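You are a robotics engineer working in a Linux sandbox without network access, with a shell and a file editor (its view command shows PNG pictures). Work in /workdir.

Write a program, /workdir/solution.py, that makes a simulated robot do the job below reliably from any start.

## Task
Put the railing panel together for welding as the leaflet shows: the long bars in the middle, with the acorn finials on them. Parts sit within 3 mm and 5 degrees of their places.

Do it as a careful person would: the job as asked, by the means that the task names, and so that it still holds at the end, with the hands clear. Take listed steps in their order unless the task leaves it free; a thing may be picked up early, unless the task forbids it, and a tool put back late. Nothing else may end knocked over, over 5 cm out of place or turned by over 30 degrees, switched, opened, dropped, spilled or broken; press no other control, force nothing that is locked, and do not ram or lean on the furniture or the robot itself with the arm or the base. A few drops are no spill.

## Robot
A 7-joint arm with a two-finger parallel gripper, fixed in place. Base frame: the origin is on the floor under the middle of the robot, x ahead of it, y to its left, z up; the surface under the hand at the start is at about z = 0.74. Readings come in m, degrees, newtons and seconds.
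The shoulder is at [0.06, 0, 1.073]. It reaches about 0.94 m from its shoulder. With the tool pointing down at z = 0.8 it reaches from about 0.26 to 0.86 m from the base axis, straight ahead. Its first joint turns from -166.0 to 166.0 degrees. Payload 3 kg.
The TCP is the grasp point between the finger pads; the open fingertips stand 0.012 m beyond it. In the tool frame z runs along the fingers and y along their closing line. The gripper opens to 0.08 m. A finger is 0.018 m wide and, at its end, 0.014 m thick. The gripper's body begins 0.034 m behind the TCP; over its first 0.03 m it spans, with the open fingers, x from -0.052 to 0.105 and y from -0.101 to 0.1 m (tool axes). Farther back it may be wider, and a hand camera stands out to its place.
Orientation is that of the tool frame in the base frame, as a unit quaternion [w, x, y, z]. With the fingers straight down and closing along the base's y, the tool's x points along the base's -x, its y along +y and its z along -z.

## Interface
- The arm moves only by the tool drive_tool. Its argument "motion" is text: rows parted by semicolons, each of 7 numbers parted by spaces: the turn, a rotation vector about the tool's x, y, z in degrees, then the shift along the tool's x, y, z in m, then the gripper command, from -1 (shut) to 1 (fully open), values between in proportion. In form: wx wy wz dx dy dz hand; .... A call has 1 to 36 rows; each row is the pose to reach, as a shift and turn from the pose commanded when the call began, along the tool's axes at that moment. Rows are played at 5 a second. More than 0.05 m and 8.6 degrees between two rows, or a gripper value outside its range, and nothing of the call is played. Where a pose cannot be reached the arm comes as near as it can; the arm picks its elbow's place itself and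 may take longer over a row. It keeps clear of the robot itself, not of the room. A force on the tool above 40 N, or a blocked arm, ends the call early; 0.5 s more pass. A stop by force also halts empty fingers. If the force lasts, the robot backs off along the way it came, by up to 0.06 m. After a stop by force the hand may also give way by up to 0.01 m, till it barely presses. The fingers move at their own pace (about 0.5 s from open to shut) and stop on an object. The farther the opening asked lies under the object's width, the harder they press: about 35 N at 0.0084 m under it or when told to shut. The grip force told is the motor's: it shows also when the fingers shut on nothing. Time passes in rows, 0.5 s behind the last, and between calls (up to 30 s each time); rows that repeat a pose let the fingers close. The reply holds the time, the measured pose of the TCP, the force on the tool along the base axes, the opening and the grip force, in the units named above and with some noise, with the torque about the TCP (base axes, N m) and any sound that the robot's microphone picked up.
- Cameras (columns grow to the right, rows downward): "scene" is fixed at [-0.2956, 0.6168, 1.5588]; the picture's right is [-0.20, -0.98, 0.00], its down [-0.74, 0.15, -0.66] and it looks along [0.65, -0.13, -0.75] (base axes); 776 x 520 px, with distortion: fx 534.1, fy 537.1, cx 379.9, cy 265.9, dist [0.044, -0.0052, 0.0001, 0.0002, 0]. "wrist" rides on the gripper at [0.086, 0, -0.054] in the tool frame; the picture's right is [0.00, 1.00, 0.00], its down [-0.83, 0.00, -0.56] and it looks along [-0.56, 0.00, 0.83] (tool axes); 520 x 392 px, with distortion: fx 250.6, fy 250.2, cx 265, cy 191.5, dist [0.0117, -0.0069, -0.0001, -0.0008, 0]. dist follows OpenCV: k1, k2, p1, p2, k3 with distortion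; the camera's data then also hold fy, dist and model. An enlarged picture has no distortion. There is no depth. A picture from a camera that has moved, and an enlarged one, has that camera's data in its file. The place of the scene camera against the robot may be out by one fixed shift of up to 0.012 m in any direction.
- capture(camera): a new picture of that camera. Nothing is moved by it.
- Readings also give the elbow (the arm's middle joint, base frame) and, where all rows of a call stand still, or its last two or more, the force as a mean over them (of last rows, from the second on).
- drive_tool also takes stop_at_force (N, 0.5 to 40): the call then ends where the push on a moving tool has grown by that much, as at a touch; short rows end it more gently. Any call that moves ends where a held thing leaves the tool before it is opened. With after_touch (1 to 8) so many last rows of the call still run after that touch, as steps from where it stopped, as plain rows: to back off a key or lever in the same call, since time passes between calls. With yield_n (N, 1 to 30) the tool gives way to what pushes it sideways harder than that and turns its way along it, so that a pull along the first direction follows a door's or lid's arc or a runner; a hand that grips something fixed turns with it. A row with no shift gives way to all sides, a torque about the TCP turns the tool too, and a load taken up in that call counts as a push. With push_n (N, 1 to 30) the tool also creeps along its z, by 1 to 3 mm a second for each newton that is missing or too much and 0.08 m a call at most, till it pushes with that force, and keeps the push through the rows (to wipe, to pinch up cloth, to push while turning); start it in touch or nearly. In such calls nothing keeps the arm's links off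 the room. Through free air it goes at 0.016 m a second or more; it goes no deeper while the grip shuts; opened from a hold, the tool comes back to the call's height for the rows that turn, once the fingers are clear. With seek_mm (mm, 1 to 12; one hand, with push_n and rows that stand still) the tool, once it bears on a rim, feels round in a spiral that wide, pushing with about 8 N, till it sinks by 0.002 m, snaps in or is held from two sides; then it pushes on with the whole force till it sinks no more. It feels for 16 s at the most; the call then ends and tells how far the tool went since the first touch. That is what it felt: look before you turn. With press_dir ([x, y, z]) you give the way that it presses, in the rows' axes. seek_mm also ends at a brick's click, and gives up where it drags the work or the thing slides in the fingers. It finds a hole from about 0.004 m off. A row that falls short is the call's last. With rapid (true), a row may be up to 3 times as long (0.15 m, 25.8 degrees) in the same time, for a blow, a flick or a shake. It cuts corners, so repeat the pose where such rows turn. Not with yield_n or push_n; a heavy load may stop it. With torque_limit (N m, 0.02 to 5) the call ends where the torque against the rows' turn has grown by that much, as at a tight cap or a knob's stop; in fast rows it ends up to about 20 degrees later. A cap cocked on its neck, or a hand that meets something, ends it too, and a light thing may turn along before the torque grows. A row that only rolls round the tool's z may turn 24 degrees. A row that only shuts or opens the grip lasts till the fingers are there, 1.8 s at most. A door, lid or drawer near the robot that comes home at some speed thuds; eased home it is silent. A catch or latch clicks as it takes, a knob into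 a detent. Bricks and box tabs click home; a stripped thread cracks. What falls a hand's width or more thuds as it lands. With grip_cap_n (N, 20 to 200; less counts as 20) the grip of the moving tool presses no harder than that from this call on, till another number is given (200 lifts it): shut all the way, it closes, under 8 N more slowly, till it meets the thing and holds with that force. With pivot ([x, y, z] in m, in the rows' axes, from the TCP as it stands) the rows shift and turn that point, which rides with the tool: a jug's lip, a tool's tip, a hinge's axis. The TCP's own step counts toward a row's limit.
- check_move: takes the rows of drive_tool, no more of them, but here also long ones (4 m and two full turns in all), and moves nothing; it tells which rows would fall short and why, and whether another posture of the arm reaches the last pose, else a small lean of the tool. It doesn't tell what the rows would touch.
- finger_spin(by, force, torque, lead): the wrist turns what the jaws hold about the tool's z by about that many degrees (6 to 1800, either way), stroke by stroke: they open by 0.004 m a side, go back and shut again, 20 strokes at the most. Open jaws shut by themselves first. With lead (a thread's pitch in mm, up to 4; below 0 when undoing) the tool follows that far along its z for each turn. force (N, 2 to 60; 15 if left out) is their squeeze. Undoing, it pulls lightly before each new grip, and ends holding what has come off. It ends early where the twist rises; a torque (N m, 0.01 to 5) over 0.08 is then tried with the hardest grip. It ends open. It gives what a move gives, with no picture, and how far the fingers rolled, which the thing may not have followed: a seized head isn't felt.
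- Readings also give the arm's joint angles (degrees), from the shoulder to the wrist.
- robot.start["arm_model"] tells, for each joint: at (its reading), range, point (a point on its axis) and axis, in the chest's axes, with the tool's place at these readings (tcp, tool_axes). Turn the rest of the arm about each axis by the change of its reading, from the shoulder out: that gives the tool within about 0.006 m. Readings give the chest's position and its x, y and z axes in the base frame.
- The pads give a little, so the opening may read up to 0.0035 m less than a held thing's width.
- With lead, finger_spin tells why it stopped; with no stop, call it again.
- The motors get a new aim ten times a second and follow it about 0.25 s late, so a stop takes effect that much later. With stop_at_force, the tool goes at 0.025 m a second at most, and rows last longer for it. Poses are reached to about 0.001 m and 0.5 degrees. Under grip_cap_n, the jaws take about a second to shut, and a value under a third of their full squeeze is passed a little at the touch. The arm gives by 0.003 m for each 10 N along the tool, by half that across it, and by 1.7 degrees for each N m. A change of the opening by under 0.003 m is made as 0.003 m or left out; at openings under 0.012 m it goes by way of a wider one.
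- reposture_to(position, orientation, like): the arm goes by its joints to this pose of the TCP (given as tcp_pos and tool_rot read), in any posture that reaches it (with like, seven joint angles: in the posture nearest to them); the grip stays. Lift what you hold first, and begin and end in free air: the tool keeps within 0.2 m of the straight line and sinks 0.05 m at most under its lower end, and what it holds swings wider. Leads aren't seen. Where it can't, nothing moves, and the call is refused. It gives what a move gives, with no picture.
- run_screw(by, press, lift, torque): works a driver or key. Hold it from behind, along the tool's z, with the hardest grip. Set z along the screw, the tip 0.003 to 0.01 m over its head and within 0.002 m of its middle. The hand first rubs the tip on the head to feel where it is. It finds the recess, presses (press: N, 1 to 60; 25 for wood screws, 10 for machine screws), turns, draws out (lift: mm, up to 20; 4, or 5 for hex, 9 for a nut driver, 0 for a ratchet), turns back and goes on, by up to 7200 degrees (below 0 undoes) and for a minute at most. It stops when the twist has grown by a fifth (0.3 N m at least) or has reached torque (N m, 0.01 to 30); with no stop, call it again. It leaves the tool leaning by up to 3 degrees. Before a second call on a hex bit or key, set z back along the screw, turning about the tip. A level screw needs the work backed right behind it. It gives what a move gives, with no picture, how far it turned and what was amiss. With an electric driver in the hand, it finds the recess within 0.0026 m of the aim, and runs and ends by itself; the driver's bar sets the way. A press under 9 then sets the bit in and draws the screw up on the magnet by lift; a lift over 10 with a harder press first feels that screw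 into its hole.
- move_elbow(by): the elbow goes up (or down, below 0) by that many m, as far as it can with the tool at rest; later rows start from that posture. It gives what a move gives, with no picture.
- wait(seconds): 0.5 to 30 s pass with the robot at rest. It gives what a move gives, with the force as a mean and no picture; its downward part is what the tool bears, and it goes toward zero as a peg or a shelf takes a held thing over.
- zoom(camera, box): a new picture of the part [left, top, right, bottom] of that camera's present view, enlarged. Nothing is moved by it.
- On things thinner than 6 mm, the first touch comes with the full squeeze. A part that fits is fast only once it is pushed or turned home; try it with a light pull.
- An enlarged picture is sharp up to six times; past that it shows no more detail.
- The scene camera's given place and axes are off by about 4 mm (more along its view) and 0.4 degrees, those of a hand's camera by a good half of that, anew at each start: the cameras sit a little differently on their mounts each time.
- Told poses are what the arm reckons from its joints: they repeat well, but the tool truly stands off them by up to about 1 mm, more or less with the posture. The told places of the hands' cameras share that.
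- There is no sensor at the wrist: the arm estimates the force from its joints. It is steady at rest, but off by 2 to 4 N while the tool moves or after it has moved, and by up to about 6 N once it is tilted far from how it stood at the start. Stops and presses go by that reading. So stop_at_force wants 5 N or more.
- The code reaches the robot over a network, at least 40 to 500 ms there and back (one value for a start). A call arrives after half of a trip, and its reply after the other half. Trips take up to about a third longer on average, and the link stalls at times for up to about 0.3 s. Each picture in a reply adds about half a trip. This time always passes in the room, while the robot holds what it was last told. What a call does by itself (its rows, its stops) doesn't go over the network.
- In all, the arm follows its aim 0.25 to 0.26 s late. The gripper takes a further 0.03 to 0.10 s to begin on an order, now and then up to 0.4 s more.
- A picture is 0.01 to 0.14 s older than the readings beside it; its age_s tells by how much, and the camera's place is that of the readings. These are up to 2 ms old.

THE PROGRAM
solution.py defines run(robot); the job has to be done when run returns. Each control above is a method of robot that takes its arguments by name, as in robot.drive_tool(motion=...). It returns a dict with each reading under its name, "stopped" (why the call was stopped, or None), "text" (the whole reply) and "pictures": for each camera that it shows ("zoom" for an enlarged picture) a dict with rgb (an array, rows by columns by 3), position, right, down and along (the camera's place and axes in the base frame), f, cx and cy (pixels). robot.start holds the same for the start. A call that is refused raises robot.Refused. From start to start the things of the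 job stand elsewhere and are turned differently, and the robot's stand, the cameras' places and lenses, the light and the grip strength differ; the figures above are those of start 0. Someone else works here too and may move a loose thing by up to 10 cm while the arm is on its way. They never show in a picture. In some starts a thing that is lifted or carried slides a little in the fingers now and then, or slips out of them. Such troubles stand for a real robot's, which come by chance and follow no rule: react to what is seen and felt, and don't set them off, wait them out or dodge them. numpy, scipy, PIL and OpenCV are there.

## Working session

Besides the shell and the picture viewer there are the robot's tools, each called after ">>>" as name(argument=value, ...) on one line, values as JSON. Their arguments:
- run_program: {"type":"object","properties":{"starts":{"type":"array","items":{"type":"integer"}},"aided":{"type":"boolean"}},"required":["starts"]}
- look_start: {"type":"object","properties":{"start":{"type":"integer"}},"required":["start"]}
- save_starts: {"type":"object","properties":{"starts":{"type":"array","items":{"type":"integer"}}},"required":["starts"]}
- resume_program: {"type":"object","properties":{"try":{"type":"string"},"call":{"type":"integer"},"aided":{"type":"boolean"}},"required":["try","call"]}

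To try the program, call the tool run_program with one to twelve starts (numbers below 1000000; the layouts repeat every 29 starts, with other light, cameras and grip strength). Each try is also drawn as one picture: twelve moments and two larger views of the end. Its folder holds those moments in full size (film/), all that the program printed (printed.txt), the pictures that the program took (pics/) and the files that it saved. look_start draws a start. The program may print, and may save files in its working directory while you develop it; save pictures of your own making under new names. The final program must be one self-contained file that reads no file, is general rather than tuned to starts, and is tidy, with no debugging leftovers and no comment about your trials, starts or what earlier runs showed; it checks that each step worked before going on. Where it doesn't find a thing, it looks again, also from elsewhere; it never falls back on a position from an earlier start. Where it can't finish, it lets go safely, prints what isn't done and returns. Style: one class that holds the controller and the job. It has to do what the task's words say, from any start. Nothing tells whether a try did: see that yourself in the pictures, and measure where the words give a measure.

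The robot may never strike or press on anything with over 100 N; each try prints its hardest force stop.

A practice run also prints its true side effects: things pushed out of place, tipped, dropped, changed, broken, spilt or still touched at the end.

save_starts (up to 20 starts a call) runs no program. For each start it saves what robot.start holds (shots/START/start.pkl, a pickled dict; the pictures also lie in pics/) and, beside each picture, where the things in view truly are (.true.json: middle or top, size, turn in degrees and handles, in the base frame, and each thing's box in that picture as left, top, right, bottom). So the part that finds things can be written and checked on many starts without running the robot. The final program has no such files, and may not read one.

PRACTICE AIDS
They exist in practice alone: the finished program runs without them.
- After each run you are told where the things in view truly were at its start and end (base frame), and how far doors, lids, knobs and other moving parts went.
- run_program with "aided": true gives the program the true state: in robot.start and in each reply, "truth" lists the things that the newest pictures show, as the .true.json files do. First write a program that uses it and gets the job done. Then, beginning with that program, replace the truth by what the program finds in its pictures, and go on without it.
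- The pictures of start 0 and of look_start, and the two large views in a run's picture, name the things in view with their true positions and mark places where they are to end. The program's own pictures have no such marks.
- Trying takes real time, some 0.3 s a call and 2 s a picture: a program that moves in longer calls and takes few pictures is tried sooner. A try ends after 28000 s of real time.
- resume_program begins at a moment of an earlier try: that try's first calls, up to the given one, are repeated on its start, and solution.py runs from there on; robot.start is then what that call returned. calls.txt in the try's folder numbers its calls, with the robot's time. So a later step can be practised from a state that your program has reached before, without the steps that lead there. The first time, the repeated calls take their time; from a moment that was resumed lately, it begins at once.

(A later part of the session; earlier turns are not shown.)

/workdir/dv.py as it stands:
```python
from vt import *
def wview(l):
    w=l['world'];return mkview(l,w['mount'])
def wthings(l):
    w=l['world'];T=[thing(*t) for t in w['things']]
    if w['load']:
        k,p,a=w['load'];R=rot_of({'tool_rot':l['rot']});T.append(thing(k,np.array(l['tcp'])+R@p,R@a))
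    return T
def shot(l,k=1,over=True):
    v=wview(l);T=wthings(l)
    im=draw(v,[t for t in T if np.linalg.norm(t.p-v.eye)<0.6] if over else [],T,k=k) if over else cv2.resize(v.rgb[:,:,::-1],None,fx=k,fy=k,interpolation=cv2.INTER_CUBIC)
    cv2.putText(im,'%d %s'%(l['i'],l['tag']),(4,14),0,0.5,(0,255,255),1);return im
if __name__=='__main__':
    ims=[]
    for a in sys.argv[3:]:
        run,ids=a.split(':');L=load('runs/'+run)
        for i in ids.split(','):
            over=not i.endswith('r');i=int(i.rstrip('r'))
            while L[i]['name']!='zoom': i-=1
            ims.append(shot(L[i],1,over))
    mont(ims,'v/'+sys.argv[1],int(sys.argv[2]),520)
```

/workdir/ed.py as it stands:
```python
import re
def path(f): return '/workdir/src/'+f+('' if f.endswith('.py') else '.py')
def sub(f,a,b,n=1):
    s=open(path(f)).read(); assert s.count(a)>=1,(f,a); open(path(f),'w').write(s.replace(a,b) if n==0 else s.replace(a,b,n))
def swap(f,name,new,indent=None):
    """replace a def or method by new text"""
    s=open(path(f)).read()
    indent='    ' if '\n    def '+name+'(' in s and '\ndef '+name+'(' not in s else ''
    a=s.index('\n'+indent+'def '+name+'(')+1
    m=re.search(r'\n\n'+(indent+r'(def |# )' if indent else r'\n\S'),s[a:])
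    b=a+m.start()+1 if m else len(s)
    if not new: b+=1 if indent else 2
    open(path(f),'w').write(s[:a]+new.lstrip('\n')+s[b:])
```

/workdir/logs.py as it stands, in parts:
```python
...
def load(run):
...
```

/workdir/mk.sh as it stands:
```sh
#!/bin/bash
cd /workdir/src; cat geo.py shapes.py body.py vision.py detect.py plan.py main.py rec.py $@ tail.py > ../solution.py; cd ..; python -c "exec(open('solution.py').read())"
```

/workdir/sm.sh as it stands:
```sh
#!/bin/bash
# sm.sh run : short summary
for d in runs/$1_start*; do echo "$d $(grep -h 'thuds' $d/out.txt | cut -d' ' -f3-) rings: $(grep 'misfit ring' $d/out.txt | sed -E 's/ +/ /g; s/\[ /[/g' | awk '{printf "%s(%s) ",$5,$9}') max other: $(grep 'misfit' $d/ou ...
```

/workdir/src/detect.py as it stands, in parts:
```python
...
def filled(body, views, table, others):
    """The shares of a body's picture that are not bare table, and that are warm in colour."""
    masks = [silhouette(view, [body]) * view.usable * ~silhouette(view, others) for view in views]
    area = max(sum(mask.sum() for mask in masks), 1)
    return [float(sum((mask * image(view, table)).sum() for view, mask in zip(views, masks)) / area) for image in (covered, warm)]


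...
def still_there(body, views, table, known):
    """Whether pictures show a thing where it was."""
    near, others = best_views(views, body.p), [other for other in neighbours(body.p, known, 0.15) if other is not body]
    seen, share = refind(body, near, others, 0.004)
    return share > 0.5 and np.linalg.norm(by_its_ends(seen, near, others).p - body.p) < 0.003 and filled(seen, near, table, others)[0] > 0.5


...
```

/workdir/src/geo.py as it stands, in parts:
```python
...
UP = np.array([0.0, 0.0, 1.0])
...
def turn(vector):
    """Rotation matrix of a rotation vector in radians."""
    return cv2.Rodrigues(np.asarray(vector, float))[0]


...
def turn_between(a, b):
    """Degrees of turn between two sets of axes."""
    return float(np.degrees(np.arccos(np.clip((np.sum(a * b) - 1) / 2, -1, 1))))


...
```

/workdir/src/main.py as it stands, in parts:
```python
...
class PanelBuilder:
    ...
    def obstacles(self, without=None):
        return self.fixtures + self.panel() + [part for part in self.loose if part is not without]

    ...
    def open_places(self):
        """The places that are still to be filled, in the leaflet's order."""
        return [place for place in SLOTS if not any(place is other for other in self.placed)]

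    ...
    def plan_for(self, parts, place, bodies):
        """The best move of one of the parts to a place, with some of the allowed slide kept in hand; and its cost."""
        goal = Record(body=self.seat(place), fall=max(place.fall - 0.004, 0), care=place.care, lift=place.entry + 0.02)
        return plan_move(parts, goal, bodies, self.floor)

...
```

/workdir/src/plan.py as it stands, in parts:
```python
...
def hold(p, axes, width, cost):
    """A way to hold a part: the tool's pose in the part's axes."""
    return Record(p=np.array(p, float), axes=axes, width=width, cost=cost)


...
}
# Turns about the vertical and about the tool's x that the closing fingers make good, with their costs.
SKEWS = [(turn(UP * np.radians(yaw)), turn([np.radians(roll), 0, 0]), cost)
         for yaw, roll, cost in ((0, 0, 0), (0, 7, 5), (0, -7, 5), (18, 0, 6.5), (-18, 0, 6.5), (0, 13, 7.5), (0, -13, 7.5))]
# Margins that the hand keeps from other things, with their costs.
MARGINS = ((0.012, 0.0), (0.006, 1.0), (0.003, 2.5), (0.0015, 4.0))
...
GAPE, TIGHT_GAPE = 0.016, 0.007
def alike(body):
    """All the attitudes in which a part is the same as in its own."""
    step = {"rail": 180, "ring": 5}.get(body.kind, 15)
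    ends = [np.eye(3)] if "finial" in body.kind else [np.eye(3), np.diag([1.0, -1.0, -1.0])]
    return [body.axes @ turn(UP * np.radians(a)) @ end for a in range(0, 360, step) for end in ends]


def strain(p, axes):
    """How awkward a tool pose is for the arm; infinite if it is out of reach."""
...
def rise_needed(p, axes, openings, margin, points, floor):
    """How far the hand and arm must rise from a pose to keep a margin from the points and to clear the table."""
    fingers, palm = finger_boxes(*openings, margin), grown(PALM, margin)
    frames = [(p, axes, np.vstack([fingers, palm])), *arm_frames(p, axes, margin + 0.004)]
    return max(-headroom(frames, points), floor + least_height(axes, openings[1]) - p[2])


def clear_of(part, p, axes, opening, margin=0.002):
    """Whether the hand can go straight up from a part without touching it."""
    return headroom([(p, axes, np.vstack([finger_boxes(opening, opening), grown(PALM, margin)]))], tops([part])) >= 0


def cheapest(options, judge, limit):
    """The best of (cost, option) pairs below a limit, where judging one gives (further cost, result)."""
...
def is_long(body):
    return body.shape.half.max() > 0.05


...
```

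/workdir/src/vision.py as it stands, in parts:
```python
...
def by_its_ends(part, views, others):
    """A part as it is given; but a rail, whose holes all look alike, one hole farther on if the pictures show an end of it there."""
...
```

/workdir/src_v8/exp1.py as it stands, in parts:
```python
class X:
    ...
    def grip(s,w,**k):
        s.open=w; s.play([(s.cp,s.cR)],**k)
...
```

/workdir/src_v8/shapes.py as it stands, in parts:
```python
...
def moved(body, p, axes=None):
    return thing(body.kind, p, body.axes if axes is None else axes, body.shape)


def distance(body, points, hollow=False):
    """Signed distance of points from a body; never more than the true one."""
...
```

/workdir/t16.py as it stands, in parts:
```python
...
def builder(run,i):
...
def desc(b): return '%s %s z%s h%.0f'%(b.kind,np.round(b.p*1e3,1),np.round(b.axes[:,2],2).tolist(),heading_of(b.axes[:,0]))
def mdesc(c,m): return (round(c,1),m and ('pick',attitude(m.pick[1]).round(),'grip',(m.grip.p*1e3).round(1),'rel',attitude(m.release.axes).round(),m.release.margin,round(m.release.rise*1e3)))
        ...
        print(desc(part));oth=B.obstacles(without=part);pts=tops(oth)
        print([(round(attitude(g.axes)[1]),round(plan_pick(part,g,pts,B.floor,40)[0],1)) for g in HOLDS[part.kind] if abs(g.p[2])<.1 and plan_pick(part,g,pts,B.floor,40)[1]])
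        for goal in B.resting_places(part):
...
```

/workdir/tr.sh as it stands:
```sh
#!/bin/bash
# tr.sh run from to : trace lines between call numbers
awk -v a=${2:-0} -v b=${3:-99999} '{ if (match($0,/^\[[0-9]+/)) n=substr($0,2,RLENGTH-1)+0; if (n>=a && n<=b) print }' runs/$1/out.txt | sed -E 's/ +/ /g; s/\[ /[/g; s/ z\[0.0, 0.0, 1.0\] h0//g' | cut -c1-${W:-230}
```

```bash
cd /workdir && python - <<'E'
from t16 import *
L=load('runs/026_start51')
for i in list(range(377,383))+list(range(402,406))+list(range(428,432))+list(range(454,460)):
    r=L[i]['reply'];print(i,L[i]['name'],r.get('width'),r.get('finger_force'),r.get('ft_force'),r.get('torque'))
E
W=200 ./tr.sh 026_start51 449 470; python dv.py a.png 2 026_start51:375,377,401,427
```

```text
377 zoom None None None None
378 drive_tool 0.0459 0.1 [0.5, -0.8, 0.7] [0.27, 0.04, 0.16]
379 drive_tool 0.0348 37.0 [-9.4, -0.8, 3.2] [0.25, 0.15, 0.66]
380 drive_tool 0.0418 0.0 [-0.6, -0.3, 0.9] [0.07, -0.06, 0.03]
381 drive_tool 0.0418 0.2 [-0.7, -0.5, 1.2] [0.1, -0.01, -0.08]
382 drive_tool 0.0418 0.1 [-0.9, 1.7, 0.8] [0.03, -0.19, -0.18]
402 drive_tool 0.0459 0.1 [0.4, -1.1, 1.4] [0.11, 0.09, 0.11]
403 drive_tool 0.0355 38.1 [-7.6, -0.8, 5.9] [0.13, 0.09, 0.6]
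404 drive_tool 0.0422 0.0 [0.0, 0.2, 2.0] [-0.1, 0.02, 0.12]
405 drive_tool 0.0422 0.1 [-0.2, -0.6, 0.1] [0.02, 0.0, -0.03]
428 drive_tool 0.0459 0.0 [-1.5, -0.9, 1.5] [0.04, -0.21, 0.07]
429 drive_tool 0.034 38.7 [-8.5, -1.3, 3.5] [0.1, -0.25, 0.44]
430 drive_tool 0.0407 0.1 [-1.3, -0.5, 1.7] [-0.11, -0.14, -0.02]
431 drive_tool 0.0407 0.1 [-0.8, 0.1, 1.3] [0.01, 0.25, 0.01]
454 zoom None None None None
455 drive_tool 0.0459 0.0 [0.3, -1.5, -0.3] [0.19, 0.17, 0.06]
456 drive_tool 0.0296 38.4 [-1.1, -1.6, 0.8] [-0.07, 0.03, 0.03]
457 drive_tool 0.03 38.2 [-0.7, 0.5, -1.6] [-0.13, -0.01, 0.07]
458 drive_tool 0.03 38.5 [-0.2, 0.0, -1.4] [-0.01, 0.01, 0.02]
459 zoom None None None None
[449 891s] lying rail rail [555.1 69.2 747.3] z[0.0, 0.0, 1.0] h103 [0.88, 0.86, 0.86, 0.38, 0.44]
[449 891s] survey cpu 98 missing {} ['leaflet', 'tray', 'rack'] base [426.2 425.7 739.8] z[0.0, 0.0, 1.0] h138
 acorn 643 410; ball 577 507; ball 303 700; acorn 312 610; rail 555 69
[449 891s] ===== rail 0.0
[449 891s] pick rail [555.1 69.2 747.3] z[0.0, 0.0, 1.0] h103 att [-77.1 0. -0. ] grip [33. 0. 7.2] rel [-41.8 0. -0. ] 0.0015 0.017
[455 901s] feel True [0. 0.4 0.2] [0.3, -1.5, -0.3]
[457 904s] gripped 0.03 [0.87, 0.87, 0.92, 0.92]
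[459 909s] load [0.4 0. 0.2] [-0.2 -0.2 0.2] True 0.78
[459 909s] base [0.9 0.1 0. ] -0.04 tips [0.4 0.6 0. ] [0.91, 0.68, 0.82, 0.88, 0.87]
[461 912s] load [0.1 -0. -0.3] [0.2 -0.2 -0. ] True 0.82
[461 912s] release [-41.6 0.3 -0. ] 0.006 0.0213
[463 917s] feel True [0.1 -0.3 -0. ] [-1.3, -0.1, -2.3]
[464 917s] load [-1.2 -0.3 0.8] [-0.1 0.4 -0.1] True 0.75
```

View /workdir/v/a.png

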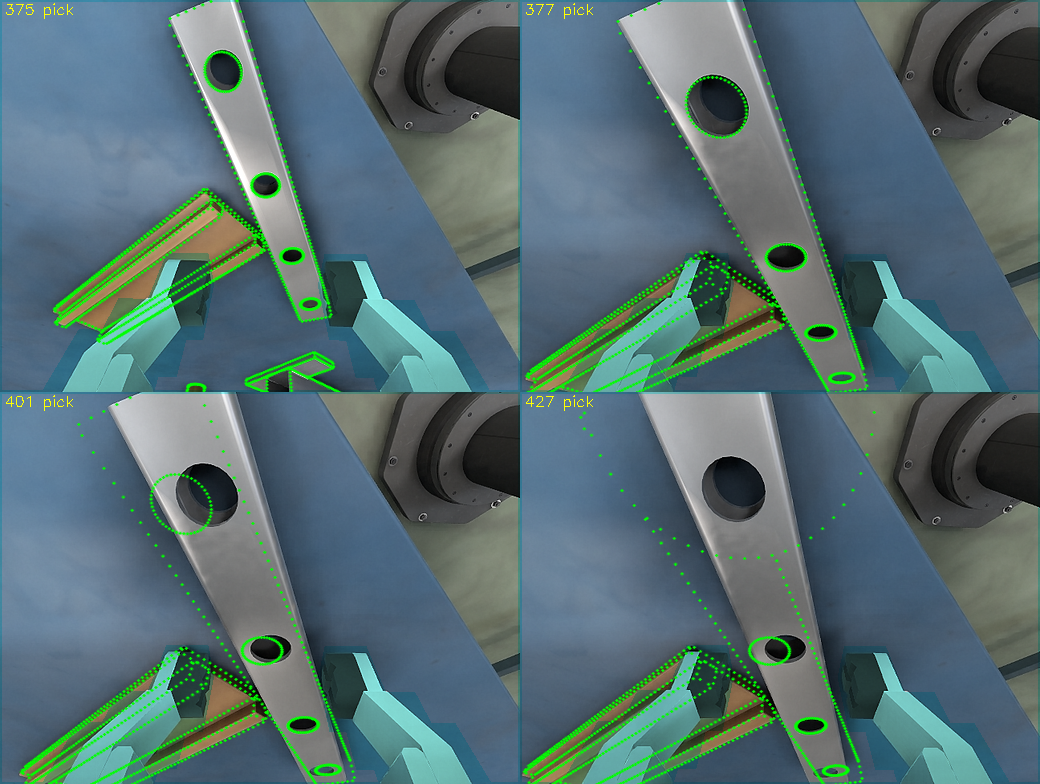

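```bash
cd /workdir && python - <<'E'
from ed import *
swap('plan','plan_pick','''
def jammed(part, p, yaw, points):
    """Whether a long part would meet something if the closing fingers swung it about a point."""
    if not yaw or not is_long(part):
        return False
    spin, walls = turn(UP * np.radians(yaw)), np.minimum(points, [np.inf, np.inf, part.p[2]])
    return distance(moved(part, p + spin @ (part.p - p), spin @ part.axes), walls).min(initial=1) < 0


def plan_pick(part, grip, points, floor, limit):
    """The best tool pose and opening with which to take a part with a hold."""
    upright = part.shape.solids[0].round and abs(part.axes[2, 2]) > 0.9
    skews = [(yaw, turn(UP * np.radians(yaw)), turn([np.radians(roll), 0, 0]), cost) for yaw, roll, cost in SKEWS[:1 if upright else None]]
    poses = [(cost, part.p + axes @ grip.p, spin @ axes @ grip.axes @ roll, yaw) for axes in alike(part) if abs((axes @ grip.axes)[2, 1]) < 0.15
             for yaw, spin, roll, cost in skews if cost < limit]

    def judge(option, _):
        p, axes, yaw = option
        for gape, (margin, cost) in zip((GAPE, GAPE, GAPE, TIGHT_GAPE), MARGINS):
            opening = grip.width + gape
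            if rise_needed(p, axes, (opening, opening), margin, points, floor) <= 0:
                if clear_of(part, p, axes, opening):
                    return cost * GAPE / gape + 20 * jammed(part, p, yaw, points), (p, axes, opening)
                break
        return np.inf, None

    return cheapest([(cost + strain(p, axes), (p, axes, yaw)) for cost, p, axes, yaw in poses], judge, limit)
''')
sub('plan','''# Turns about the vertical and about the tool's x that the closing fingers make good, with their costs.
SKEWS = [(turn(UP * np.radians(yaw)), turn([np.radians(roll), 0, 0]), cost)
         for yaw, roll, cost in ((0, 0, 0), (0, 7, 5), (0, -7, 5), (18, 0, 6.5), (-18, 0, 6.5), (0, 13, 7.5), (0, -13, 7.5))]
''','''# Degrees about the vertical and about the tool's x that the closing fingers make good, with their costs.
SKEWS = ((0, 0, 0), (0, 7, 5), (0, -7, 5), (18, 0, 6.5), (-18, 0, 6.5), (0, 13, 7.5), (0, -13, 7.5))
''')
sub('detect','''    return share > 0.5 and np.linalg.norm(by_its_ends(seen, near, others).p - body.p) < 0.003 and filled(seen, near, table, others)[0] > 0.5''',
'''    shift = np.linalg.norm(by_its_ends(seen, near, others).p - body.p)
    swing = np.radians(turn_between(seen.axes, body.axes)) * body.shape.reach
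    return share > 0.5 and max(shift, swing) < 0.003 and filled(seen, near, table, others)[0] > 0.5''')
E
./mk.sh; cat > t76.py <<'E'
from t16 import *
B=builder('026_start51',375);place=B.open_places()[0]
parts=[p for p in B.loose if p.kind=='rail'];print([desc(p) for p in parts],place.kind,len(B.placed))
print(mdesc(*B.plan_for(parts,place,B.obstacles())))
E
python t76.py; head -5 vt.py
```

```text
['rail [560.   69.3 747.3] z[0.0, 0.0, 1.0] h112'] rail 12
(np.float64(24.4), ('pick', array([-68.,   0.,  -0.]), 'grip', array([33. ,  0. ,  7.2]), 'rel', array([-42.,   0.,  -0.]), 0.0015, 17))
import sys
for f in ('geo','shapes','body','vision','detect','plan'): exec(open(f'/workdir/src/{f}.py').read())
from logs import *; from mont import mont
from lib0 import rot_of
NAMES={'railing base':'base','short round bar':'short bar','long round bar':'long bar','spacer sleeve':'sleeve','ball finial':'ball finial','acorn finial':'acorn finial','drilled rail':'rail','tube ring':'ring'}
```

>>> run_program(starts=[6,7,8,9,10,12,14,53,54,56])

```text
start 6: the program ran to its end; ended at 1084 s after 479 calls; force stops 0; side effects: none; picture: runs/027_start6/film.png
truly, at the start (base frame, m): railing base middle [0.513, 0.298, 0.758], turned 142.0 degrees; short round bar middle [0.163, 0.594, 0.82], turned -45.0 degrees; spacer sleeve middle [0.387, 0.492, 0.752], turned -116.0 degrees; ball finial middle [0.308, 0.773, 0.763], turned -2.0 degrees; long round bar middle [0.269, 0.7, 0.834], turned -45.0 degrees; spacer sleeve middle [0.22, 0.747, 0.752], turned 155.0 degrees; acorn finial middle [0.522, 0.496, 0.764], turned 62.0 degrees; long round bar middle [0.198, 0.629, 0.834], turned -45.0 degrees; spacer sleeve middle [0.156, 0.513, 0.752], turned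 161.0 degrees; acorn finial middle [0.358, 0.567, 0.764], turned 0.0 degrees; short round bar middle [0.233, 0.665, 0.82], turned -45.0 degrees; spacer sleeve middle [0.162, 0.448, 0.752], turned -129.0 degrees; ball finial middle [0.254, 0.551, 0.763], turned -61.0 degrees; drilled rail middle [0.349, 0.258, 0.747], turned -54.0 degrees; drilled rail middle [0.718, 0.195, 0.747], turned 37.0 degrees; tube ring middle [0.877, 0.231, 0.764], turned -139.0 degrees
truly, at the end (base frame, m): railing base middle [0.513, 0.298, 0.758], turned 142.0 degrees; short round bar middle [0.591, 0.237, 0.824], turned -37.0 degrees; spacer sleeve middle [0.539, 0.278, 0.788], turned -78.0 degrees; ball finial middle [0.436, 0.359, 0.909], turned -85.0 degrees; long round bar middle [0.487, 0.318, 0.838], turned -37.0 degrees; spacer sleeve middle [0.435, 0.359, 0.788], turned 27.0 degrees; acorn finial middle [0.487, 0.318, 0.938], turned 69.0 degrees; long round bar middle [0.539, 0.278, 0.838], turned -53.0 degrees; spacer sleeve middle [0.487, 0.318, 0.788], turned 31.0 degrees; acorn finial middle [0.54, 0.277, 0.938], turned -8.0 degrees; short round bar middle [0.435, 0.359, 0.824], turned -38.0 degrees; spacer sleeve middle [0.591, 0.237, 0.788], turned -123.0 degrees; ball finial middle [0.592, 0.237, 0.909], turned -99.0 degrees; drilled rail middle [0.513, 0.297, 0.808], turned 142.0 degrees; drilled rail middle [0.512, 0.298, 0.872], turned -38.0 degrees; tube ring middle [0.462, 0.338, 0.84], turned -38.0 degrees

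start 7: the program ran to its end; ended at 1229 s after 552 calls; force stops 0; side effects: none; picture: runs/027_start7/film.png
truly, at the start (base frame, m): railing base middle [0.489, 0.164, 0.758], turned -136.0 degrees; short round bar middle [0.198, 0.488, 0.82], turned -45.0 degrees; spacer sleeve middle [0.334, 0.196, 0.752], turned 159.0 degrees; ball finial middle [0.44, 0.515, 0.763], turned -168.0 degrees; long round bar middle [0.304, 0.594, 0.834], turned -45.0 degrees; spacer sleeve middle [0.23, 0.61, 0.752], turned 167.0 degrees; acorn finial middle [0.652, 0.346, 0.764], turned 69.0 degrees; long round bar middle [0.233, 0.523, 0.834], turned -45.0 degrees; spacer sleeve middle [0.328, 0.447, 0.752], turned -131.0 degrees; acorn finial middle [0.53, 0.4, 0.764], turned -120.0 degrees; short round bar middle [0.269, 0.559, 0.82], turned -45.0 degrees; spacer sleeve middle [0.274, 0.406, 0.752], turned -174.0 degrees; ball finial middle [0.633, 0.436, 0.763], turned 160.0 degrees; drilled rail middle [0.612, 0.136, 0.747], turned 44.0 degrees; drilled rail middle [0.69, 0.107, 0.747], turned -126.0 degrees; tube ring middle [0.656, -0.007, 0.764], turned -60.0 degrees
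truly, at the end (base frame, m): railing base middle [0.489, 0.164, 0.758], turned -136.0 degrees; short round bar middle [0.418, 0.095, 0.824], turned -45.0 degrees; spacer sleeve middle [0.465, 0.141, 0.788], turned 58.0 degrees; ball finial middle [0.417, 0.095, 0.909], turned -169.0 degrees; long round bar middle [0.512, 0.187, 0.838], turned -46.0 degrees; spacer sleeve middle [0.418, 0.096, 0.788], turned 180.0 degrees; acorn finial middle [0.512, 0.187, 0.938], turned 68.0 degrees; long round bar middle [0.465, 0.141, 0.838], turned -61.0 degrees; spacer sleeve middle [0.513, 0.187, 0.788], turned 168.0 degrees; acorn finial middle [0.466, 0.142, 0.938], turned -137.0 degrees; short round bar middle [0.56, 0.233, 0.824], turned -46.0 degrees; spacer sleeve middle [0.56, 0.233, 0.788], turned -146.0 degrees; ball finial middle [0.56, 0.233, 0.909], turned 159.0 degrees; drilled rail middle [0.488, 0.164, 0.808], turned -136.0 degrees; drilled rail middle [0.488, 0.165, 0.872], turned -136.0 degrees; tube ring middle [0.489, 0.164, 0.84], turned 44.0 degrees
Setback: the rail slipped out of the fingers.
Setback: the rail slipped out of the fingers.

start 8: the program ran to its end; ended at 1327 s after 692 calls; force stops 0; side effects: none; picture: runs/027_start8/film.png
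truly, at the start (base frame, m): railing base middle [0.623, 0.328, 0.758], turned 54.0 degrees; short round bar middle [0.269, 0.559, 0.82], turned -45.0 degrees; spacer sleeve middle [0.381, 0.344, 0.752], turned -137.0 degrees; ball finial middle [0.561, 0.467, 0.763], turned -86.0 degrees; long round bar middle [0.375, 0.665, 0.834], turned -45.0 degrees; spacer sleeve middle [0.316, 0.718, 0.752], turned 74.0 degrees; acorn finial middle [0.438, 0.415, 0.764], turned -137.0 degrees; long round bar middle [0.304, 0.594, 0.834], turned -45.0 degrees; spacer sleeve middle [0.395, 0.482, 0.752], turned -147.0 degrees; acorn finial middle [0.585, 0.541, 0.764], turned 67.0 degrees; short round bar middle [0.339, 0.629, 0.82], turned -45.0 degrees; spacer sleeve middle [0.439, 0.309, 0.752], turned -103.0 degrees; ball finial middle [0.462, 0.721, 0.763], turned -99.0 degrees; drilled rail middle [0.738, 0.234, 0.747], turned 44.0 degrees; drilled rail middle [0.783, 0.091, 0.747], turned 54.0 degrees; tube ring middle [0.826, -0.1, 0.764], turned -172.0 degrees
truly, at the end (base frame, m): railing base middle [0.623, 0.329, 0.758], turned 54.0 degrees; short round bar middle [0.565, 0.248, 0.824], turned -35.0 degrees; spacer sleeve middle [0.565, 0.248, 0.788], turned -141.0 degrees; ball finial middle [0.566, 0.248, 0.909], turned -91.0 degrees; long round bar middle [0.643, 0.356, 0.839], turned -47.0 degrees; spacer sleeve middle [0.643, 0.356, 0.788], turned 54.0 degrees; acorn finial middle [0.643, 0.356, 0.938], turned -127.0 degrees; long round bar middle [0.604, 0.302, 0.838], turned -50.0 degrees; spacer sleeve middle [0.604, 0.301, 0.788], turned 129.0 degrees; acorn finial middle [0.604, 0.302, 0.938], turned 61.0 degrees; short round bar middle [0.681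, 0.409, 0.824], turned -24.0 degrees; spacer sleeve middle [0.681, 0.409, 0.788], turned -64.0 degrees; ball finial middle [0.682, 0.409, 0.909], turned -89.0 degrees; drilled rail middle [0.623, 0.328, 0.808], turned 54.0 degrees; drilled rail middle [0.623, 0.329, 0.872], turned 54.0 degrees; tube ring middle [0.624, 0.33, 0.84], turned -126.0 degrees
Setback: the short bar slipped out of the fingers.
Setback: the short bar slipped out of the fingers.
Setback: the sleeve slipped out of the fingers.
Setback: the sleeve slipped out of the fingers.
Setback: the ring slipped out of the fingers.
Setback: no ring is to be seen.

start 9: the program ran to its end; ended at 1427 s after 665 calls; force stops 0; side effects: none; picture: runs/027_start9/film.png
truly, at the start (base frame, m): railing base middle [0.496, -0.129, 0.758], turned -160.0 degrees; short round bar middle [0.485, 0.255, 0.82], turned -90.0 degrees; spacer sleeve middle [0.634, 0.192, 0.752], turned 179.0 degrees; ball finial middle [0.55, 0.296, 0.763], turned -62.0 degrees; long round bar middle [0.635, 0.255, 0.834], turned -90.0 degrees; spacer sleeve middle [0.55, 0.141, 0.752], turned -29.0 degrees; acorn finial middle [0.692, 0.113, 0.764], turned -15.0 degrees; long round bar middle [0.535, 0.255, 0.834], turned -90.0 degrees; spacer sleeve middle [0.387, 0.09, 0.752], turned 147.0 degrees; acorn finial middle [0.563, 0.065, 0.764], turned -110.0 degrees; short round bar middle [0.585, 0.255, 0.82], turned -90.0 degrees; spacer sleeve middle [0.419, 0.157, 0.752], turned 116.0 degrees; ball finial middle [0.748, 0.163, 0.763], turned 30.0 degrees; drilled rail middle [0.597, -0.319, 0.747], turned 180.0 degrees; drilled rail middle [0.456, -0.412, 0.747], turned 2.0 degrees; tube ring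 middle [0.665, -0.637, 0.764], turned 53.0 degrees
truly, at the end (base frame, m): railing base middle [0.496, -0.129, 0.758], turned -160.0 degrees; short round bar middle [0.402, -0.163, 0.824], turned -116.0 degrees; spacer sleeve middle [0.402, -0.163, 0.788], turned 140.0 degrees; ball finial middle [0.588, -0.096, 0.909], turned -87.0 degrees; long round bar middle [0.527, -0.118, 0.838], turned -84.0 degrees; spacer sleeve middle [0.589, -0.095, 0.788], turned -111.0 degrees; acorn finial middle [0.464, -0.141, 0.938], turned -10.0 degrees; long round bar middle [0.464, -0.14, 0.838], turned -130.0 degrees; spacer sleeve middle [0.527, -0.118, 0.788], turned 62.0 degrees; acorn finial middle [0.526, -0.118, 0.938], turned -89.0 degrees; short round bar middle [0.589, -0.095, 0.825], turned -115.0 degrees; spacer sleeve middle [0.465, -0.14, 0.788], turned 16.0 degrees; ball finial middle [0.402, -0.163, 0.909], turned 35.0 degrees; drilled rail middle [0.495, -0.129, 0.808], turned -160.0 degrees; drilled rail middle [0.495, -0.13, 0.872], turned 20.0 degrees; tube ring middle [0.558, -0.108, 0.84], turned -160.0 degrees
Setback: the hand has no room to set the sleeve in.
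Setback: the hand has no room to set the sleeve in.
Setback: the sleeve slipped out of the fingers.
Setback: the hand has no room to set the ring in.
Setback: the rail is not where it was.

start 10: the program ran to its end; ended at 961 s after 464 calls; force stops 0; side effects: none; picture: runs/027_start10/film.png
truly, at the start (base frame, m): railing base middle [0.455, 0.326, 0.758], turned -133.0 degrees; short round bar middle [0.092, 0.665, 0.82], turned -45.0 degrees; spacer sleeve middle [0.002, 0.567, 0.752], turned -87.0 degrees; ball finial middle [0.497, 0.523, 0.763], turned 146.0 degrees; long round bar middle [0.198, 0.771, 0.834], turned -45.0 degrees; spacer sleeve middle [0.168, 0.54, 0.752], turned 146.0 degrees; acorn finial middle [0.344, 0.677, 0.764], turned -151.0 degrees; long round bar middle [0.127, 0.7, 0.834], turned -45.0 degrees; spacer sleeve middle [0.217, 0.513, 0.752], turned -102.0 degrees; acorn finial middle [0.238, 0.701, 0.764], turned -70.0 degrees; short round bar middle [0.162, 0.735, 0.82], turned -45.0 degrees; spacer sleeve middle [0.103, 0.563, 0.752], turned -151.0 degrees; ball finial middle [0.386, 0.602, 0.763], turned 71.0 degrees; drilled rail middle [0.627, 0.306, 0.747], turned 40.0 degrees; drilled rail middle [0.855, 0.209, 0.747], turned 67.0 degrees; tube ring middle [0.457, 0.144, 0.764], turned 28.0 degrees
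truly, at the end (base frame, m): railing base middle [0.455, 0.326, 0.758], turned -133.0 degrees; short round bar middle [0.387, 0.254, 0.824], turned -43.0 degrees; spacer sleeve middle [0.433, 0.301, 0.788], turned -42.0 degrees; ball finial middle [0.497, 0.523, 0.763], turned 146.0 degrees; long round bar middle [0.478, 0.35, 0.838], turned -43.0 degrees; spacer sleeve middle [0.387, 0.254, 0.788], turned -152.0 degrees; acorn finial middle [0.344, 0.677, 0.764], turned -151.0 degrees; long round bar middle [0.433, 0.302, 0.838], turned -43.0 degrees; spacer sleeve middle [0.477, 0.35, 0.788], turned -157.0 degrees; acorn finial middle [0.238, 0.701, 0.764], turned -70.0 degrees; short round bar middle [0.523, 0.398, 0.824], turned -43.0 degrees; spacer sleeve middle [0.514, 0.436, 0.758], turned 22.0 degrees; ball finial middle [0.386, 0.602, 0.763], turned 71.0 degrees; drilled rail middle [0.627, 0.306, 0.747], turned 40.0 degrees; drilled rail middle [0.855, 0.209, 0.747], turned 67.0 degrees; tube ring middle [0.457, 0.144, 0.764], turned 28.0 degrees
Setback: the sleeve slipped out of the fingers.
Setback: no sleeve is to be seen.
Setback: no sleeve is to be seen.
Setback: no sleeve is to be seen.
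Setback: no sleeve is to be seen.
Setback: no sleeve is to be seen.
Setback: no sleeve is to be seen.
Setback: no sleeve is to be seen.
Not done: sleeve, rail, ring, ring, ring, rail, ball finial, ball finial, acorn finial, acorn finial

start 12: the program ran to its end; ended at 812 s after 461 calls; force stops 0; side effects: none; picture: runs/027_start12/film.png
truly, at the start (base frame, m): railing base middle [0.405, 0.382, 0.758], turned -54.0 degrees; short round bar middle [0.127, 0.559, 0.82], turned -45.0 degrees; spacer sleeve middle [0.243, 0.362, 0.752], turned 63.0 degrees; ball finial middle [0.292, 0.547, 0.763], turned -29.0 degrees; long round bar middle [0.233, 0.665, 0.834], turned -45.0 degrees; spacer sleeve middle [0.315, 0.756, 0.752], turned 92.0 degrees; acorn finial middle [0.379, 0.632, 0.764], turned -151.0 degrees; long round bar middle [0.163, 0.594, 0.834], turned -45.0 degrees; spacer sleeve middle [0.294, 0.274, 0.752], turned -139.0 degrees; acorn finial middle [0.453, 0.645, 0.764], turned 52.0 degrees; short round bar middle [0.198, 0.629, 0.82], turned -45.0 degrees; spacer sleeve middle [0.284, 0.331, 0.752], turned 109.0 degrees; ball finial middle [0.472, 0.532, 0.763], turned 35.0 degrees; drilled rail middle [0.761, 0.261, 0.747], turned -47.0 degrees; drilled rail middle [0.657, 0.129, 0.747], turned -130.0 degrees; tube ring middle [0.516, 0.164, 0.764], turned -108.0 degrees
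truly, at the end (base frame, m): railing base middle [0.405, 0.382, 0.758], turned -54.0 degrees; short round bar middle [0.346, 0.462, 0.824], turned -49.0 degrees; spacer sleeve middle [0.425, 0.355, 0.788], turned -20.0 degrees; ball finial middle [0.464, 0.302, 0.909], turned -23.0 degrees; long round bar middle [0.385, 0.409, 0.838], turned -39.0 degrees; spacer sleeve middle [0.345, 0.462, 0.788], turned -37.0 degrees; acorn finial middle [0.385, 0.409, 0.938], turned -160.0 degrees; long round bar middle [0.424, 0.355, 0.838], turned -42.0 degrees; spacer sleeve middle [0.463, 0.302, 0.788], turned 138.0 degrees; acorn finial middle [0.424, 0.355, 0.938], turned 43.0 degrees; short round bar middle [0.463, 0.302, 0.824], turned -53.0 degrees; spacer sleeve middle [0.385, 0.408, 0.788], turned -5.0 degrees; ball finial middle [0.346, 0.461, 0.909], turned 56.0 degrees; drilled rail middle [0.404, 0.383, 0.872], turned -53.0 degrees; drilled rail middle [0.405, 0.381, 0.808], turned -53.0 degrees; tube ring middle [0.444, 0.33, 0.84], turned 127.0 degrees

start 14: the program ran to its end; ended at 1240 s after 631 calls; force stops 0; side effects: none; picture: runs/027_start14/film.png
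truly, at the start (base frame, m): railing base middle [0.441, -0.142, 0.758], turned 34.0 degrees; short round bar middle [0.435, 0.355, 0.82], turned -90.0 degrees; spacer sleeve middle [0.354, 0.238, 0.752], turned 147.0 degrees; ball finial middle [0.555, 0.151, 0.763], turned 171.0 degrees; long round bar middle [0.585, 0.355, 0.834], turned -90.0 degrees; spacer sleeve middle [0.371, 0.401, 0.752], turned -138.0 degrees; acorn finial middle [0.431, 0.212, 0.764], turned 101.0 degrees; long round bar middle [0.485, 0.355, 0.834], turned -90.0 degrees; spacer sleeve middle [0.496, 0.098, 0.752], turned -9.0 degrees; acorn finial middle [0.633, 0.015, 0.764], turned 3.0 degrees; short round bar middle [0.535, 0.355, 0.82], turned -90.0 degrees; spacer sleeve middle [0.332, 0.328, 0.752], turned -178.0 degrees; ball finial middle [0.639, -0.065, 0.763], turned -176.0 degrees; drilled rail middle [0.682, -0.241, 0.747], turned -93.0 degrees; drilled rail middle [0.414, -0.314, 0.747], turned 175.0 degrees; tube ring middle [0.435, -0.517, 0.764], turned -136.0 degrees
truly, at the end (base frame, m): railing base middle [0.441, -0.142, 0.758], turned 34.0 degrees; short round bar middle [0.523, -0.086, 0.824], turned 158.0 degrees; spacer sleeve middle [0.468, -0.124, 0.788], turned 16.0 degrees; ball finial middle [0.523, -0.086, 0.909], turned -154.0 degrees; long round bar middle [0.468, -0.124, 0.838], turned -134.0 degrees; spacer sleeve middle [0.413, -0.161, 0.788], turned 79.0 degrees; acorn finial middle [0.468, -0.124, 0.938], turned 94.0 degrees; long round bar middle [0.414, -0.161, 0.838], turned -135.0 degrees; spacer sleeve middle [0.523, -0.086, 0.788], turned 13.0 degrees; acorn finial middle [0.414, -0.162, 0.938], turned 7.0 degrees; short round bar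 middle [0.359, -0.198, 0.824], turned -24.0 degrees; spacer sleeve middle [0.359, -0.198, 0.788], turned -23.0 degrees; ball finial middle [0.359, -0.199, 0.909], turned -156.0 degrees; drilled rail middle [0.442, -0.143, 0.872], turned -146.0 degrees; drilled rail middle [0.44, -0.142, 0.808], turned -146.0 degrees; tube ring middle [0.387, -0.179, 0.84], turned 35.0 degrees
Setback: the short bar slipped out of the fingers.
Setback: the rail is not where it was.
Setback: the ring slipped out of the fingers.

start 53: the program ran to its end; ended at 1015 s after 528 calls; force stops 0; side effects: none; picture: runs/027_start53/film.png
truly, at the start (base frame, m): railing base middle [0.445, -0.019, 0.758], turned -152.0 degrees; short round bar middle [0.435, 0.305, 0.82], turned -90.0 degrees; spacer sleeve middle [0.641, 0.212, 0.752], turned 66.0 degrees; ball finial middle [0.732, 0.247, 0.763], turned -126.0 degrees; long round bar middle [0.585, 0.305, 0.834], turned -90.0 degrees; spacer sleeve middle [0.457, 0.138, 0.752], turned -8.0 degrees; acorn finial middle [0.64, 0.097, 0.764], turned 55.0 degrees; long round bar middle [0.485, 0.305, 0.834], turned -90.0 degrees; spacer sleeve middle [0.53, 0.193, 0.752], turned -180.0 degrees; acorn finial middle [0.675, 0.02, 0.764], turned -60.0 degrees; short round bar middle [0.535, 0.305, 0.82], turned -90.0 degrees; spacer sleeve middle [0.373, 0.327, 0.752], turned 162.0 degrees; ball finial middle [0.634, -0.09, 0.763], turned 129.0 degrees; drilled rail middle [0.488, -0.216, 0.747], turned -2.0 degrees; drilled rail middle [0.488, -0.306, 0.747], turned 173.0 degrees; tube ring middle [0.664, -0.264, 0.764], turned 122.0 degrees
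truly, at the end (base frame, m): railing base middle [0.445, -0.019, 0.758], turned -152.0 degrees; short round bar middle [0.533, 0.027, 0.825], turned -108.0 degrees; spacer sleeve middle [0.533, 0.026, 0.788], turned -12.0 degrees; ball finial middle [0.358, -0.066, 0.909], turned -113.0 degrees; long round bar middle [0.474, -0.004, 0.838], turned -121.0 degrees; spacer sleeve middle [0.475, -0.003, 0.788], turned -98.0 degrees; acorn finial middle [0.474, -0.003, 0.938], turned 52.0 degrees; long round bar middle [0.416, -0.034, 0.839], turned -124.0 degrees; spacer sleeve middle [0.416, -0.035, 0.788], turned -168.0 degrees; acorn finial middle [0.417, -0.034, 0.938], turned -63.0 degrees; short round bar middle [0.358, -0.065, 0.824], turned -93.0 degrees; spacer sleeve middle [0.358, -0.065, 0.788], turned -65.0 degrees; ball finial middle [0.533, 0.027, 0.909], turned 123.0 degrees; drilled rail middle [0.446, -0.018, 0.872], turned 28.0 degrees; drilled rail middle [0.445, -0.019, 0.808], turned -152.0 degrees; tube ring middle [0.503, 0.012, 0.84], turned -152.0 degrees
Setback: the long bar slipped out of the fingers.
Setback: the sleeve slipped out of the fingers.

start 54: the program ran to its end; ended at 879 s after 500 calls; force stops 0; side effects: none; picture: runs/027_start54/film.png
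truly, at the start (base frame, m): railing base middle [0.481, 0.36, 0.758], turned 35.0 degrees; short round bar middle [0.198, 0.629, 0.82], turned -45.0 degrees; spacer sleeve middle [0.41, 0.534, 0.752], turned -54.0 degrees; ball finial middle [0.32, 0.808, 0.763], turned -119.0 degrees; long round bar middle [0.304, 0.735, 0.834], turned -45.0 degrees; spacer sleeve middle [0.21, 0.53, 0.752], turned 29.0 degrees; acorn finial middle [0.393, 0.687, 0.764], turned -74.0 degrees; long round bar middle [0.233, 0.665, 0.834], turned -45.0 degrees; spacer sleeve middle [0.376, 0.461, 0.752], turned -65.0 degrees; acorn finial middle [0.492, 0.551, 0.764], turned 138.0 degrees; short round bar middle [0.269, 0.7, 0.82], turned -45.0 degrees; spacer sleeve middle [0.283, 0.496, 0.752], turned -148.0 degrees; ball finial middle [0.387, 0.762, 0.763], turned -93.0 degrees; drilled rail middle [0.637, 0.215, 0.747], turned 44.0 degrees; drilled rail middle [0.823, -0.018, 0.747], turned -174.0 degrees; tube ring middle [0.634, 0.096, 0.764], turned 153.0 degrees
truly, at the end (base frame, m): railing base middle [0.481, 0.36, 0.758], turned 35.0 degrees; short round bar middle [0.562, 0.417, 0.824], turned -44.0 degrees; spacer sleeve middle [0.508, 0.379, 0.788], turned -35.0 degrees; ball finial middle [0.562, 0.417, 0.909], turned -9.0 degrees; long round bar middle [0.508, 0.379, 0.839], turned -40.0 degrees; spacer sleeve middle [0.562, 0.417, 0.788], turned 47.0 degrees; acorn finial middle [0.509, 0.38, 0.938], turned -69.0 degrees; long round bar middle [0.454, 0.341, 0.838], turned -40.0 degrees; spacer sleeve middle [0.4, 0.303, 0.788], turned 10.0 degrees; acorn finial middle [0.454, 0.341, 0.938], turned 144.0 degrees; short round bar middle [0.4, 0.303, 0.824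], turned -54.0 degrees; spacer sleeve middle [0.454, 0.341, 0.788], turned -82.0 degrees; ball finial middle [0.4, 0.303, 0.909], turned 33.0 degrees; drilled rail middle [0.481, 0.36, 0.872], turned 35.0 degrees; drilled rail middle [0.481, 0.36, 0.808], turned -145.0 degrees; tube ring middle [0.483, 0.36, 0.84], turned 36.0 degrees
Setback: the sleeve is not where it was.

start 56: the program ran to its end; ended at 1000 s after 546 calls; force stops 0; side effects: none; picture: runs/027_start56/film.png
truly, at the start (base frame, m): railing base middle [0.483, -0.152, 0.758], turned -85.0 degrees; short round bar middle [0.435, 0.255, 0.82], turned -90.0 degrees; spacer sleeve middle [0.345, 0.038, 0.752], turned 12.0 degrees; ball finial middle [0.732, 0.246, 0.763], turned 10.0 degrees; long round bar middle [0.585, 0.255, 0.834], turned -90.0 degrees; spacer sleeve middle [0.556, 0.036, 0.752], turned -119.0 degrees; acorn finial middle [0.683, 0.171, 0.764], turned -100.0 degrees; long round bar middle [0.485, 0.255, 0.834], turned -90.0 degrees; spacer sleeve middle [0.62, 0.341, 0.752], turned 150.0 degrees; acorn finial middle [0.57, 0.136, 0.764], turned 4.0 degrees; short round bar middle [0.535, 0.255, 0.82], turned -90.0 degrees; spacer sleeve middle [0.316, 0.146, 0.752], turned 55.0 degrees; ball finial middle [0.622, -0.103, 0.763], turned 28.0 degrees; drilled rail middle [0.462, -0.34, 0.747], turned 175.0 degrees; drilled rail middle [0.442, -0.422, 0.747], turned -3.0 degrees; tube ring middle [0.343, -0.092, 0.764], turned 116.0 degrees
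truly, at the end (base frame, m): railing base middle [0.483, -0.152, 0.758], turned -85.0 degrees; short round bar middle [0.475, -0.053, 0.824], turned -130.0 degrees; ball finial middle [0.491, -0.25, 0.909], turned -30.0 degrees; long round bar middle [0.481, -0.119, 0.838], turned -130.0 degrees; spacer sleeve middle [0.475, -0.054, 0.788], turned -128.0 degrees; acorn finial middle [0.487, -0.185, 0.938], turned -95.0 degrees; long round bar middle [0.487, -0.185, 0.838], turned -145.0 degrees; spacer sleeve middle [0.481, -0.12, 0.788], turned 66.0 degrees; acorn finial middle [0.48, -0.119, 0.938], turned 9.0 degrees; short round bar middle [0.492, -0.251, 0.824], turned -130.0 degrees; spacer sleeve middle [0.487, -0.184, 0.788], turned 31.0 degrees; ball finial middle [0.475, -0.054, 0.909], turned 63.0 degrees; drilled rail middle [0.483, -0.152, 0.808], turned 95.0 degrees; drilled rail middle [0.484, -0.153, 0.872], turned -85.0 degrees; tube ring middle [0.477, -0.086, 0.84], turned -85.0 degrees; tube ring middle [0.483, -0.153, 0.84], turned 96.0 degrees
Setback: the sleeve is not where it was.
Setback: the sleeve slipped out of the fingers.
```

```bash
cd /workdir && ./sm.sh 027; grep -n -B6 -A16 "slipped" runs/027_start10/out.txt | sed -E 's/ +/ /g; s/\[ /[/g' | cut -c1-220; grep -n -B5 -A1 "no room" runs/027_start9/out.txt | sed -E 's/ +/ /g; s/\[ /[/g' | cut -c1-220;  grep -n -A10 "ring slipped" runs/027_start8/out.txt | sed -E 's/ +/ /g; s/\[ /[/g' | cut -c1-220
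```

```text
runs/027_start10 thuds [(255, 'line_up')] rings:  max other: inf inf
runs/027_start12 thuds [] rings: 0.73(-0.3) 0.2(-0.1) 0.14(-0.3)  max other: 0.53 0.53
runs/027_start14 thuds [] rings: 0.27(-0.5) 0.88(0.2) 0.77(-0.6) 0.34(-0.2)  max other: 0.44 0.54
runs/027_start53 thuds [] rings: 0.39(0.5) 0.42(0.5) 0.38(1.)  max other: 0.59 0.65
runs/027_start54 thuds [] rings: 0.53(-0.7) 0.29(-0.1) 0.25(0.3)  max other: 0.4 0.62
runs/027_start56 thuds [] rings: 0.22(0.4) 0.18(-0.1) 0.56(0.4)  max other: 0.43 0.61
runs/027_start6 thuds [] rings: 0.5(0.1) 0.22(0.4) 0.33(-0.9)  max other: 0.52 0.54
runs/027_start7 thuds [(294, 'line_up')] rings: 0.34(-0.3) 0.33(-0.4) 0.3(-0.5)  max other: 0.56 0.57
runs/027_start8 thuds [(287, 'line_up'), (446, 'line_up')] rings: inf(-7.7) 0.41(0.2) 0.62(0.2) 0.27(0.6)  max other: 0.43 0.56
runs/027_start9 thuds [] rings: 0.4(0.7) 0.39(0.5) 0.27(-0.3)  max other: 0.47 0.61
79-[237 427s] feel True [0. 0.6 -0. ] [2.9, 2.4, -1.4]
80-[244 436s] misfit sleeve 0.11 [0.74, 0.74] [-0.1 -0.3 -0.1] [0. 0.1 -0. ]
81-[244 436s] ===== sleeve 0.099
82-[244 436s] pick sleeve [102.2 563.9 752.5] z[0.0, 0.0, 1.0] h0 att [15. 45. -0.] grip [-2.1 0. 6.1] rel [196.7 45. -0. ] 0.003 0.022
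83-[250 448s] feel True [0.1 0.2 0.1] [0.6, 4.0, -0.2]
84-[252 450s] gripped 0.024 [0.83, 0.83, 0.73, 0.73]
85:Setback: the sleeve slipped out of the fingers.
86-[273 507s] misfit sleeve inf [0.08, 0.09] [1.8 -2.3 0.2] [-0.1 0. -0. ]
87-[273 507s] survey cpu 61 missing {'sleeve': 1} ['leaflet', 'tray', 'rack'] base [455.2 326.9 739.9] z[0.0, 0.0, 1.0] h47
88- rail 856 210; rail 628 307; ball 496 524; ball 386 603; acorn 238 702; acorn 343 678; ring 494 195; ring 457 145; ring 759 321
89-[273 507s] ===== sleeve 0.099
90-Setback: no sleeve is to be seen.
91-[291 545s] misfit sleeve inf [0.11, 0.11] [-1.2 -1.7 0.4] [-0. -0. 0.]
92-[291 545s] survey cpu 68 missing {'sleeve': 1} ['leaflet', 'tray', 'rack'] base [455.5 326.9 740.1] z[0.0, 0.0, 1.0] h47
93- rail 856 210; rail 628 307; ball 496 524; ball 386 603; acorn 238 702; acorn 343 678; ring 494 195; ring 457 145; ring 759 321
94-[291 545s] ===== sleeve 0.099
95-[367 750s] ledges sleeve [] 70 [0.37, 0.44, 0.46, 0.47]
96-Setback: no sleeve is to be seen.
97-[385 793s] misfit sleeve inf [0.08, 0.11] [5. 0.1 -0.6] [0.1 0.3 -0. ]
98-[385 793s] survey cpu 175 missing {'sleeve': 1} ['leaflet', 'tray', 'rack'] base [455.4 326.8 740.3] z[0.0, 0.0, 1.0] h47
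99- rail 856 210; rail 628 307; ball 496 524; ball 386 603; acorn 238 702; acorn 343 678; ring 494 195; ring 457 145; ring 759 321
100-[385 793s] ===== sleeve 0.099
101-Setback: no sleeve is to be seen.
82-[249 525s] pick sleeve [548.8 140.2 752.3] z[0.0, 0.0, 1.0] h0 att [-60. 45. -0.] grip [-2.1 0. 6.1] rel [139.8 45. -0. ] 0.003 0.022
83-[255 537s] feel True [0.4 0.8 0.2] [-1.4, 1.9, 2.9]
84-[257 540s] gripped 0.0244 [0.8, 0.8, 0.76, 0.76]
85-[262 552s] base [0.4 -0.1 0.2] -0.04 tips [-0.1 0.3 0. ] [0.7, 0.68]
86-[265 555s] load [-1.5 -1.1 -2.2] [-0.2 -19.3 -0. ] True 0.68
87:Setback: the hand has no room to set the sleeve in.
88-[266 563s] set down sleeve [475.1 145.8 752.3] z[0.0, 0.0, 1.0] h109
--
130-[292 624s] pick sleeve [475.1 145.8 755.4] z[-0.12, -0.31, 0.94] h-111 att [249.1 25.7 -0.2] grip [-2.1 0. 6.1] rel [139.7 45. -0. ] 0.003 0.022
131-[298 645s] feel True [0.3 0.1 -0.5] [-0.8, -0.4, 3.7]
132-[300 648s] gripped 0.0241 [0.72, 0.73, 0.56, 0.48]
133-[304 653s] base [0.6 0.3 -1. ] 0.09 tips [0.1 0.7 0. ] [0.75, 0.77]
134-[307 656s] load [1.1 0.3 3.7] [0. 18.4 0. ] True 0.8
135:Setback: the hand has no room to set the sleeve in.
136-[308 664s] set down sleeve [475.1 145.9 752.3] z[0.0, 0.0, 1.0] h109
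--
169-[408 888s] pick ring [680.7 -397.8 763.8] z[0.41, 0.91, 0.0] h66 att [155.7 -0. -0. ] grip [-13. 26.5 0. ] rel [199.7 -10. 0. ] 0.0015 0.013
170-[414 902s] feel True [0.9 0.2 0.2] [0.4, -0.6, 1.6]
171-[416 905s] gripped 0.0196 [0.89, 0.89, 0.96, 0.96]
172-[421 912s] load [1.3 -0.1 -0.2] [0.3 -0.2 -0. ] True 0.88
173-[421 912s] base [0.5 0.4 -0.3] 0.05 tips [0. 0. 0.] [0.77, 0.75, 0.0]
174:Setback: the hand has no room to set the ring in.
175-[422 916s] set down ring [475.1 146. 763.8] z[-0.33, 0.94, 0.0] h109
147:Setback: the ring slipped out of the fingers.
148-[464 890s] misfit ring inf [0.12, 0.2] [-2.6 -7.7 0.8] [0. -0. 0.9]
149-[464 890s] survey cpu 129 missing {'ring': 1} ['leaflet', 'tray', 'rack'] base [623.7 329.5 740.1] z[0.0, 0.0, 1.0] h54
150- rail 783 92; ring 895 238; ball 561 468; acorn 585 541; ball 462 722; acorn 438 415; ring 827 -99
151-[464 890s] ===== ring 0.0
152-[464 890s] pick ring [826.5 -98.7 763.8] z[-0.13, 0.99, 0.0] h98 att [187.6 -5. -0. ] grip [-13. 26.5 0. ] rel [234.3 -10. 0. ] 0.0015 0.013
153-[470 903s] feel True [0.3 0.1 0.6] [-0.2, -0.6, 0.4]
154-[472 905s] gripped 0.0197 [0.98, 0.98, 0.96, 0.96]
155-[477 913s] load [0.3 0.2 0.7] [0. 0.1 0. ] True 0.9
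156-[477 913s] base [-0.1 0. -0.8] 0.01 tips [0. 0. 0.] [0.78, 0.67, 0.0]
157-[477 913s] release [234.4 -10.1 -0. ] 0.0015 0.0123
```

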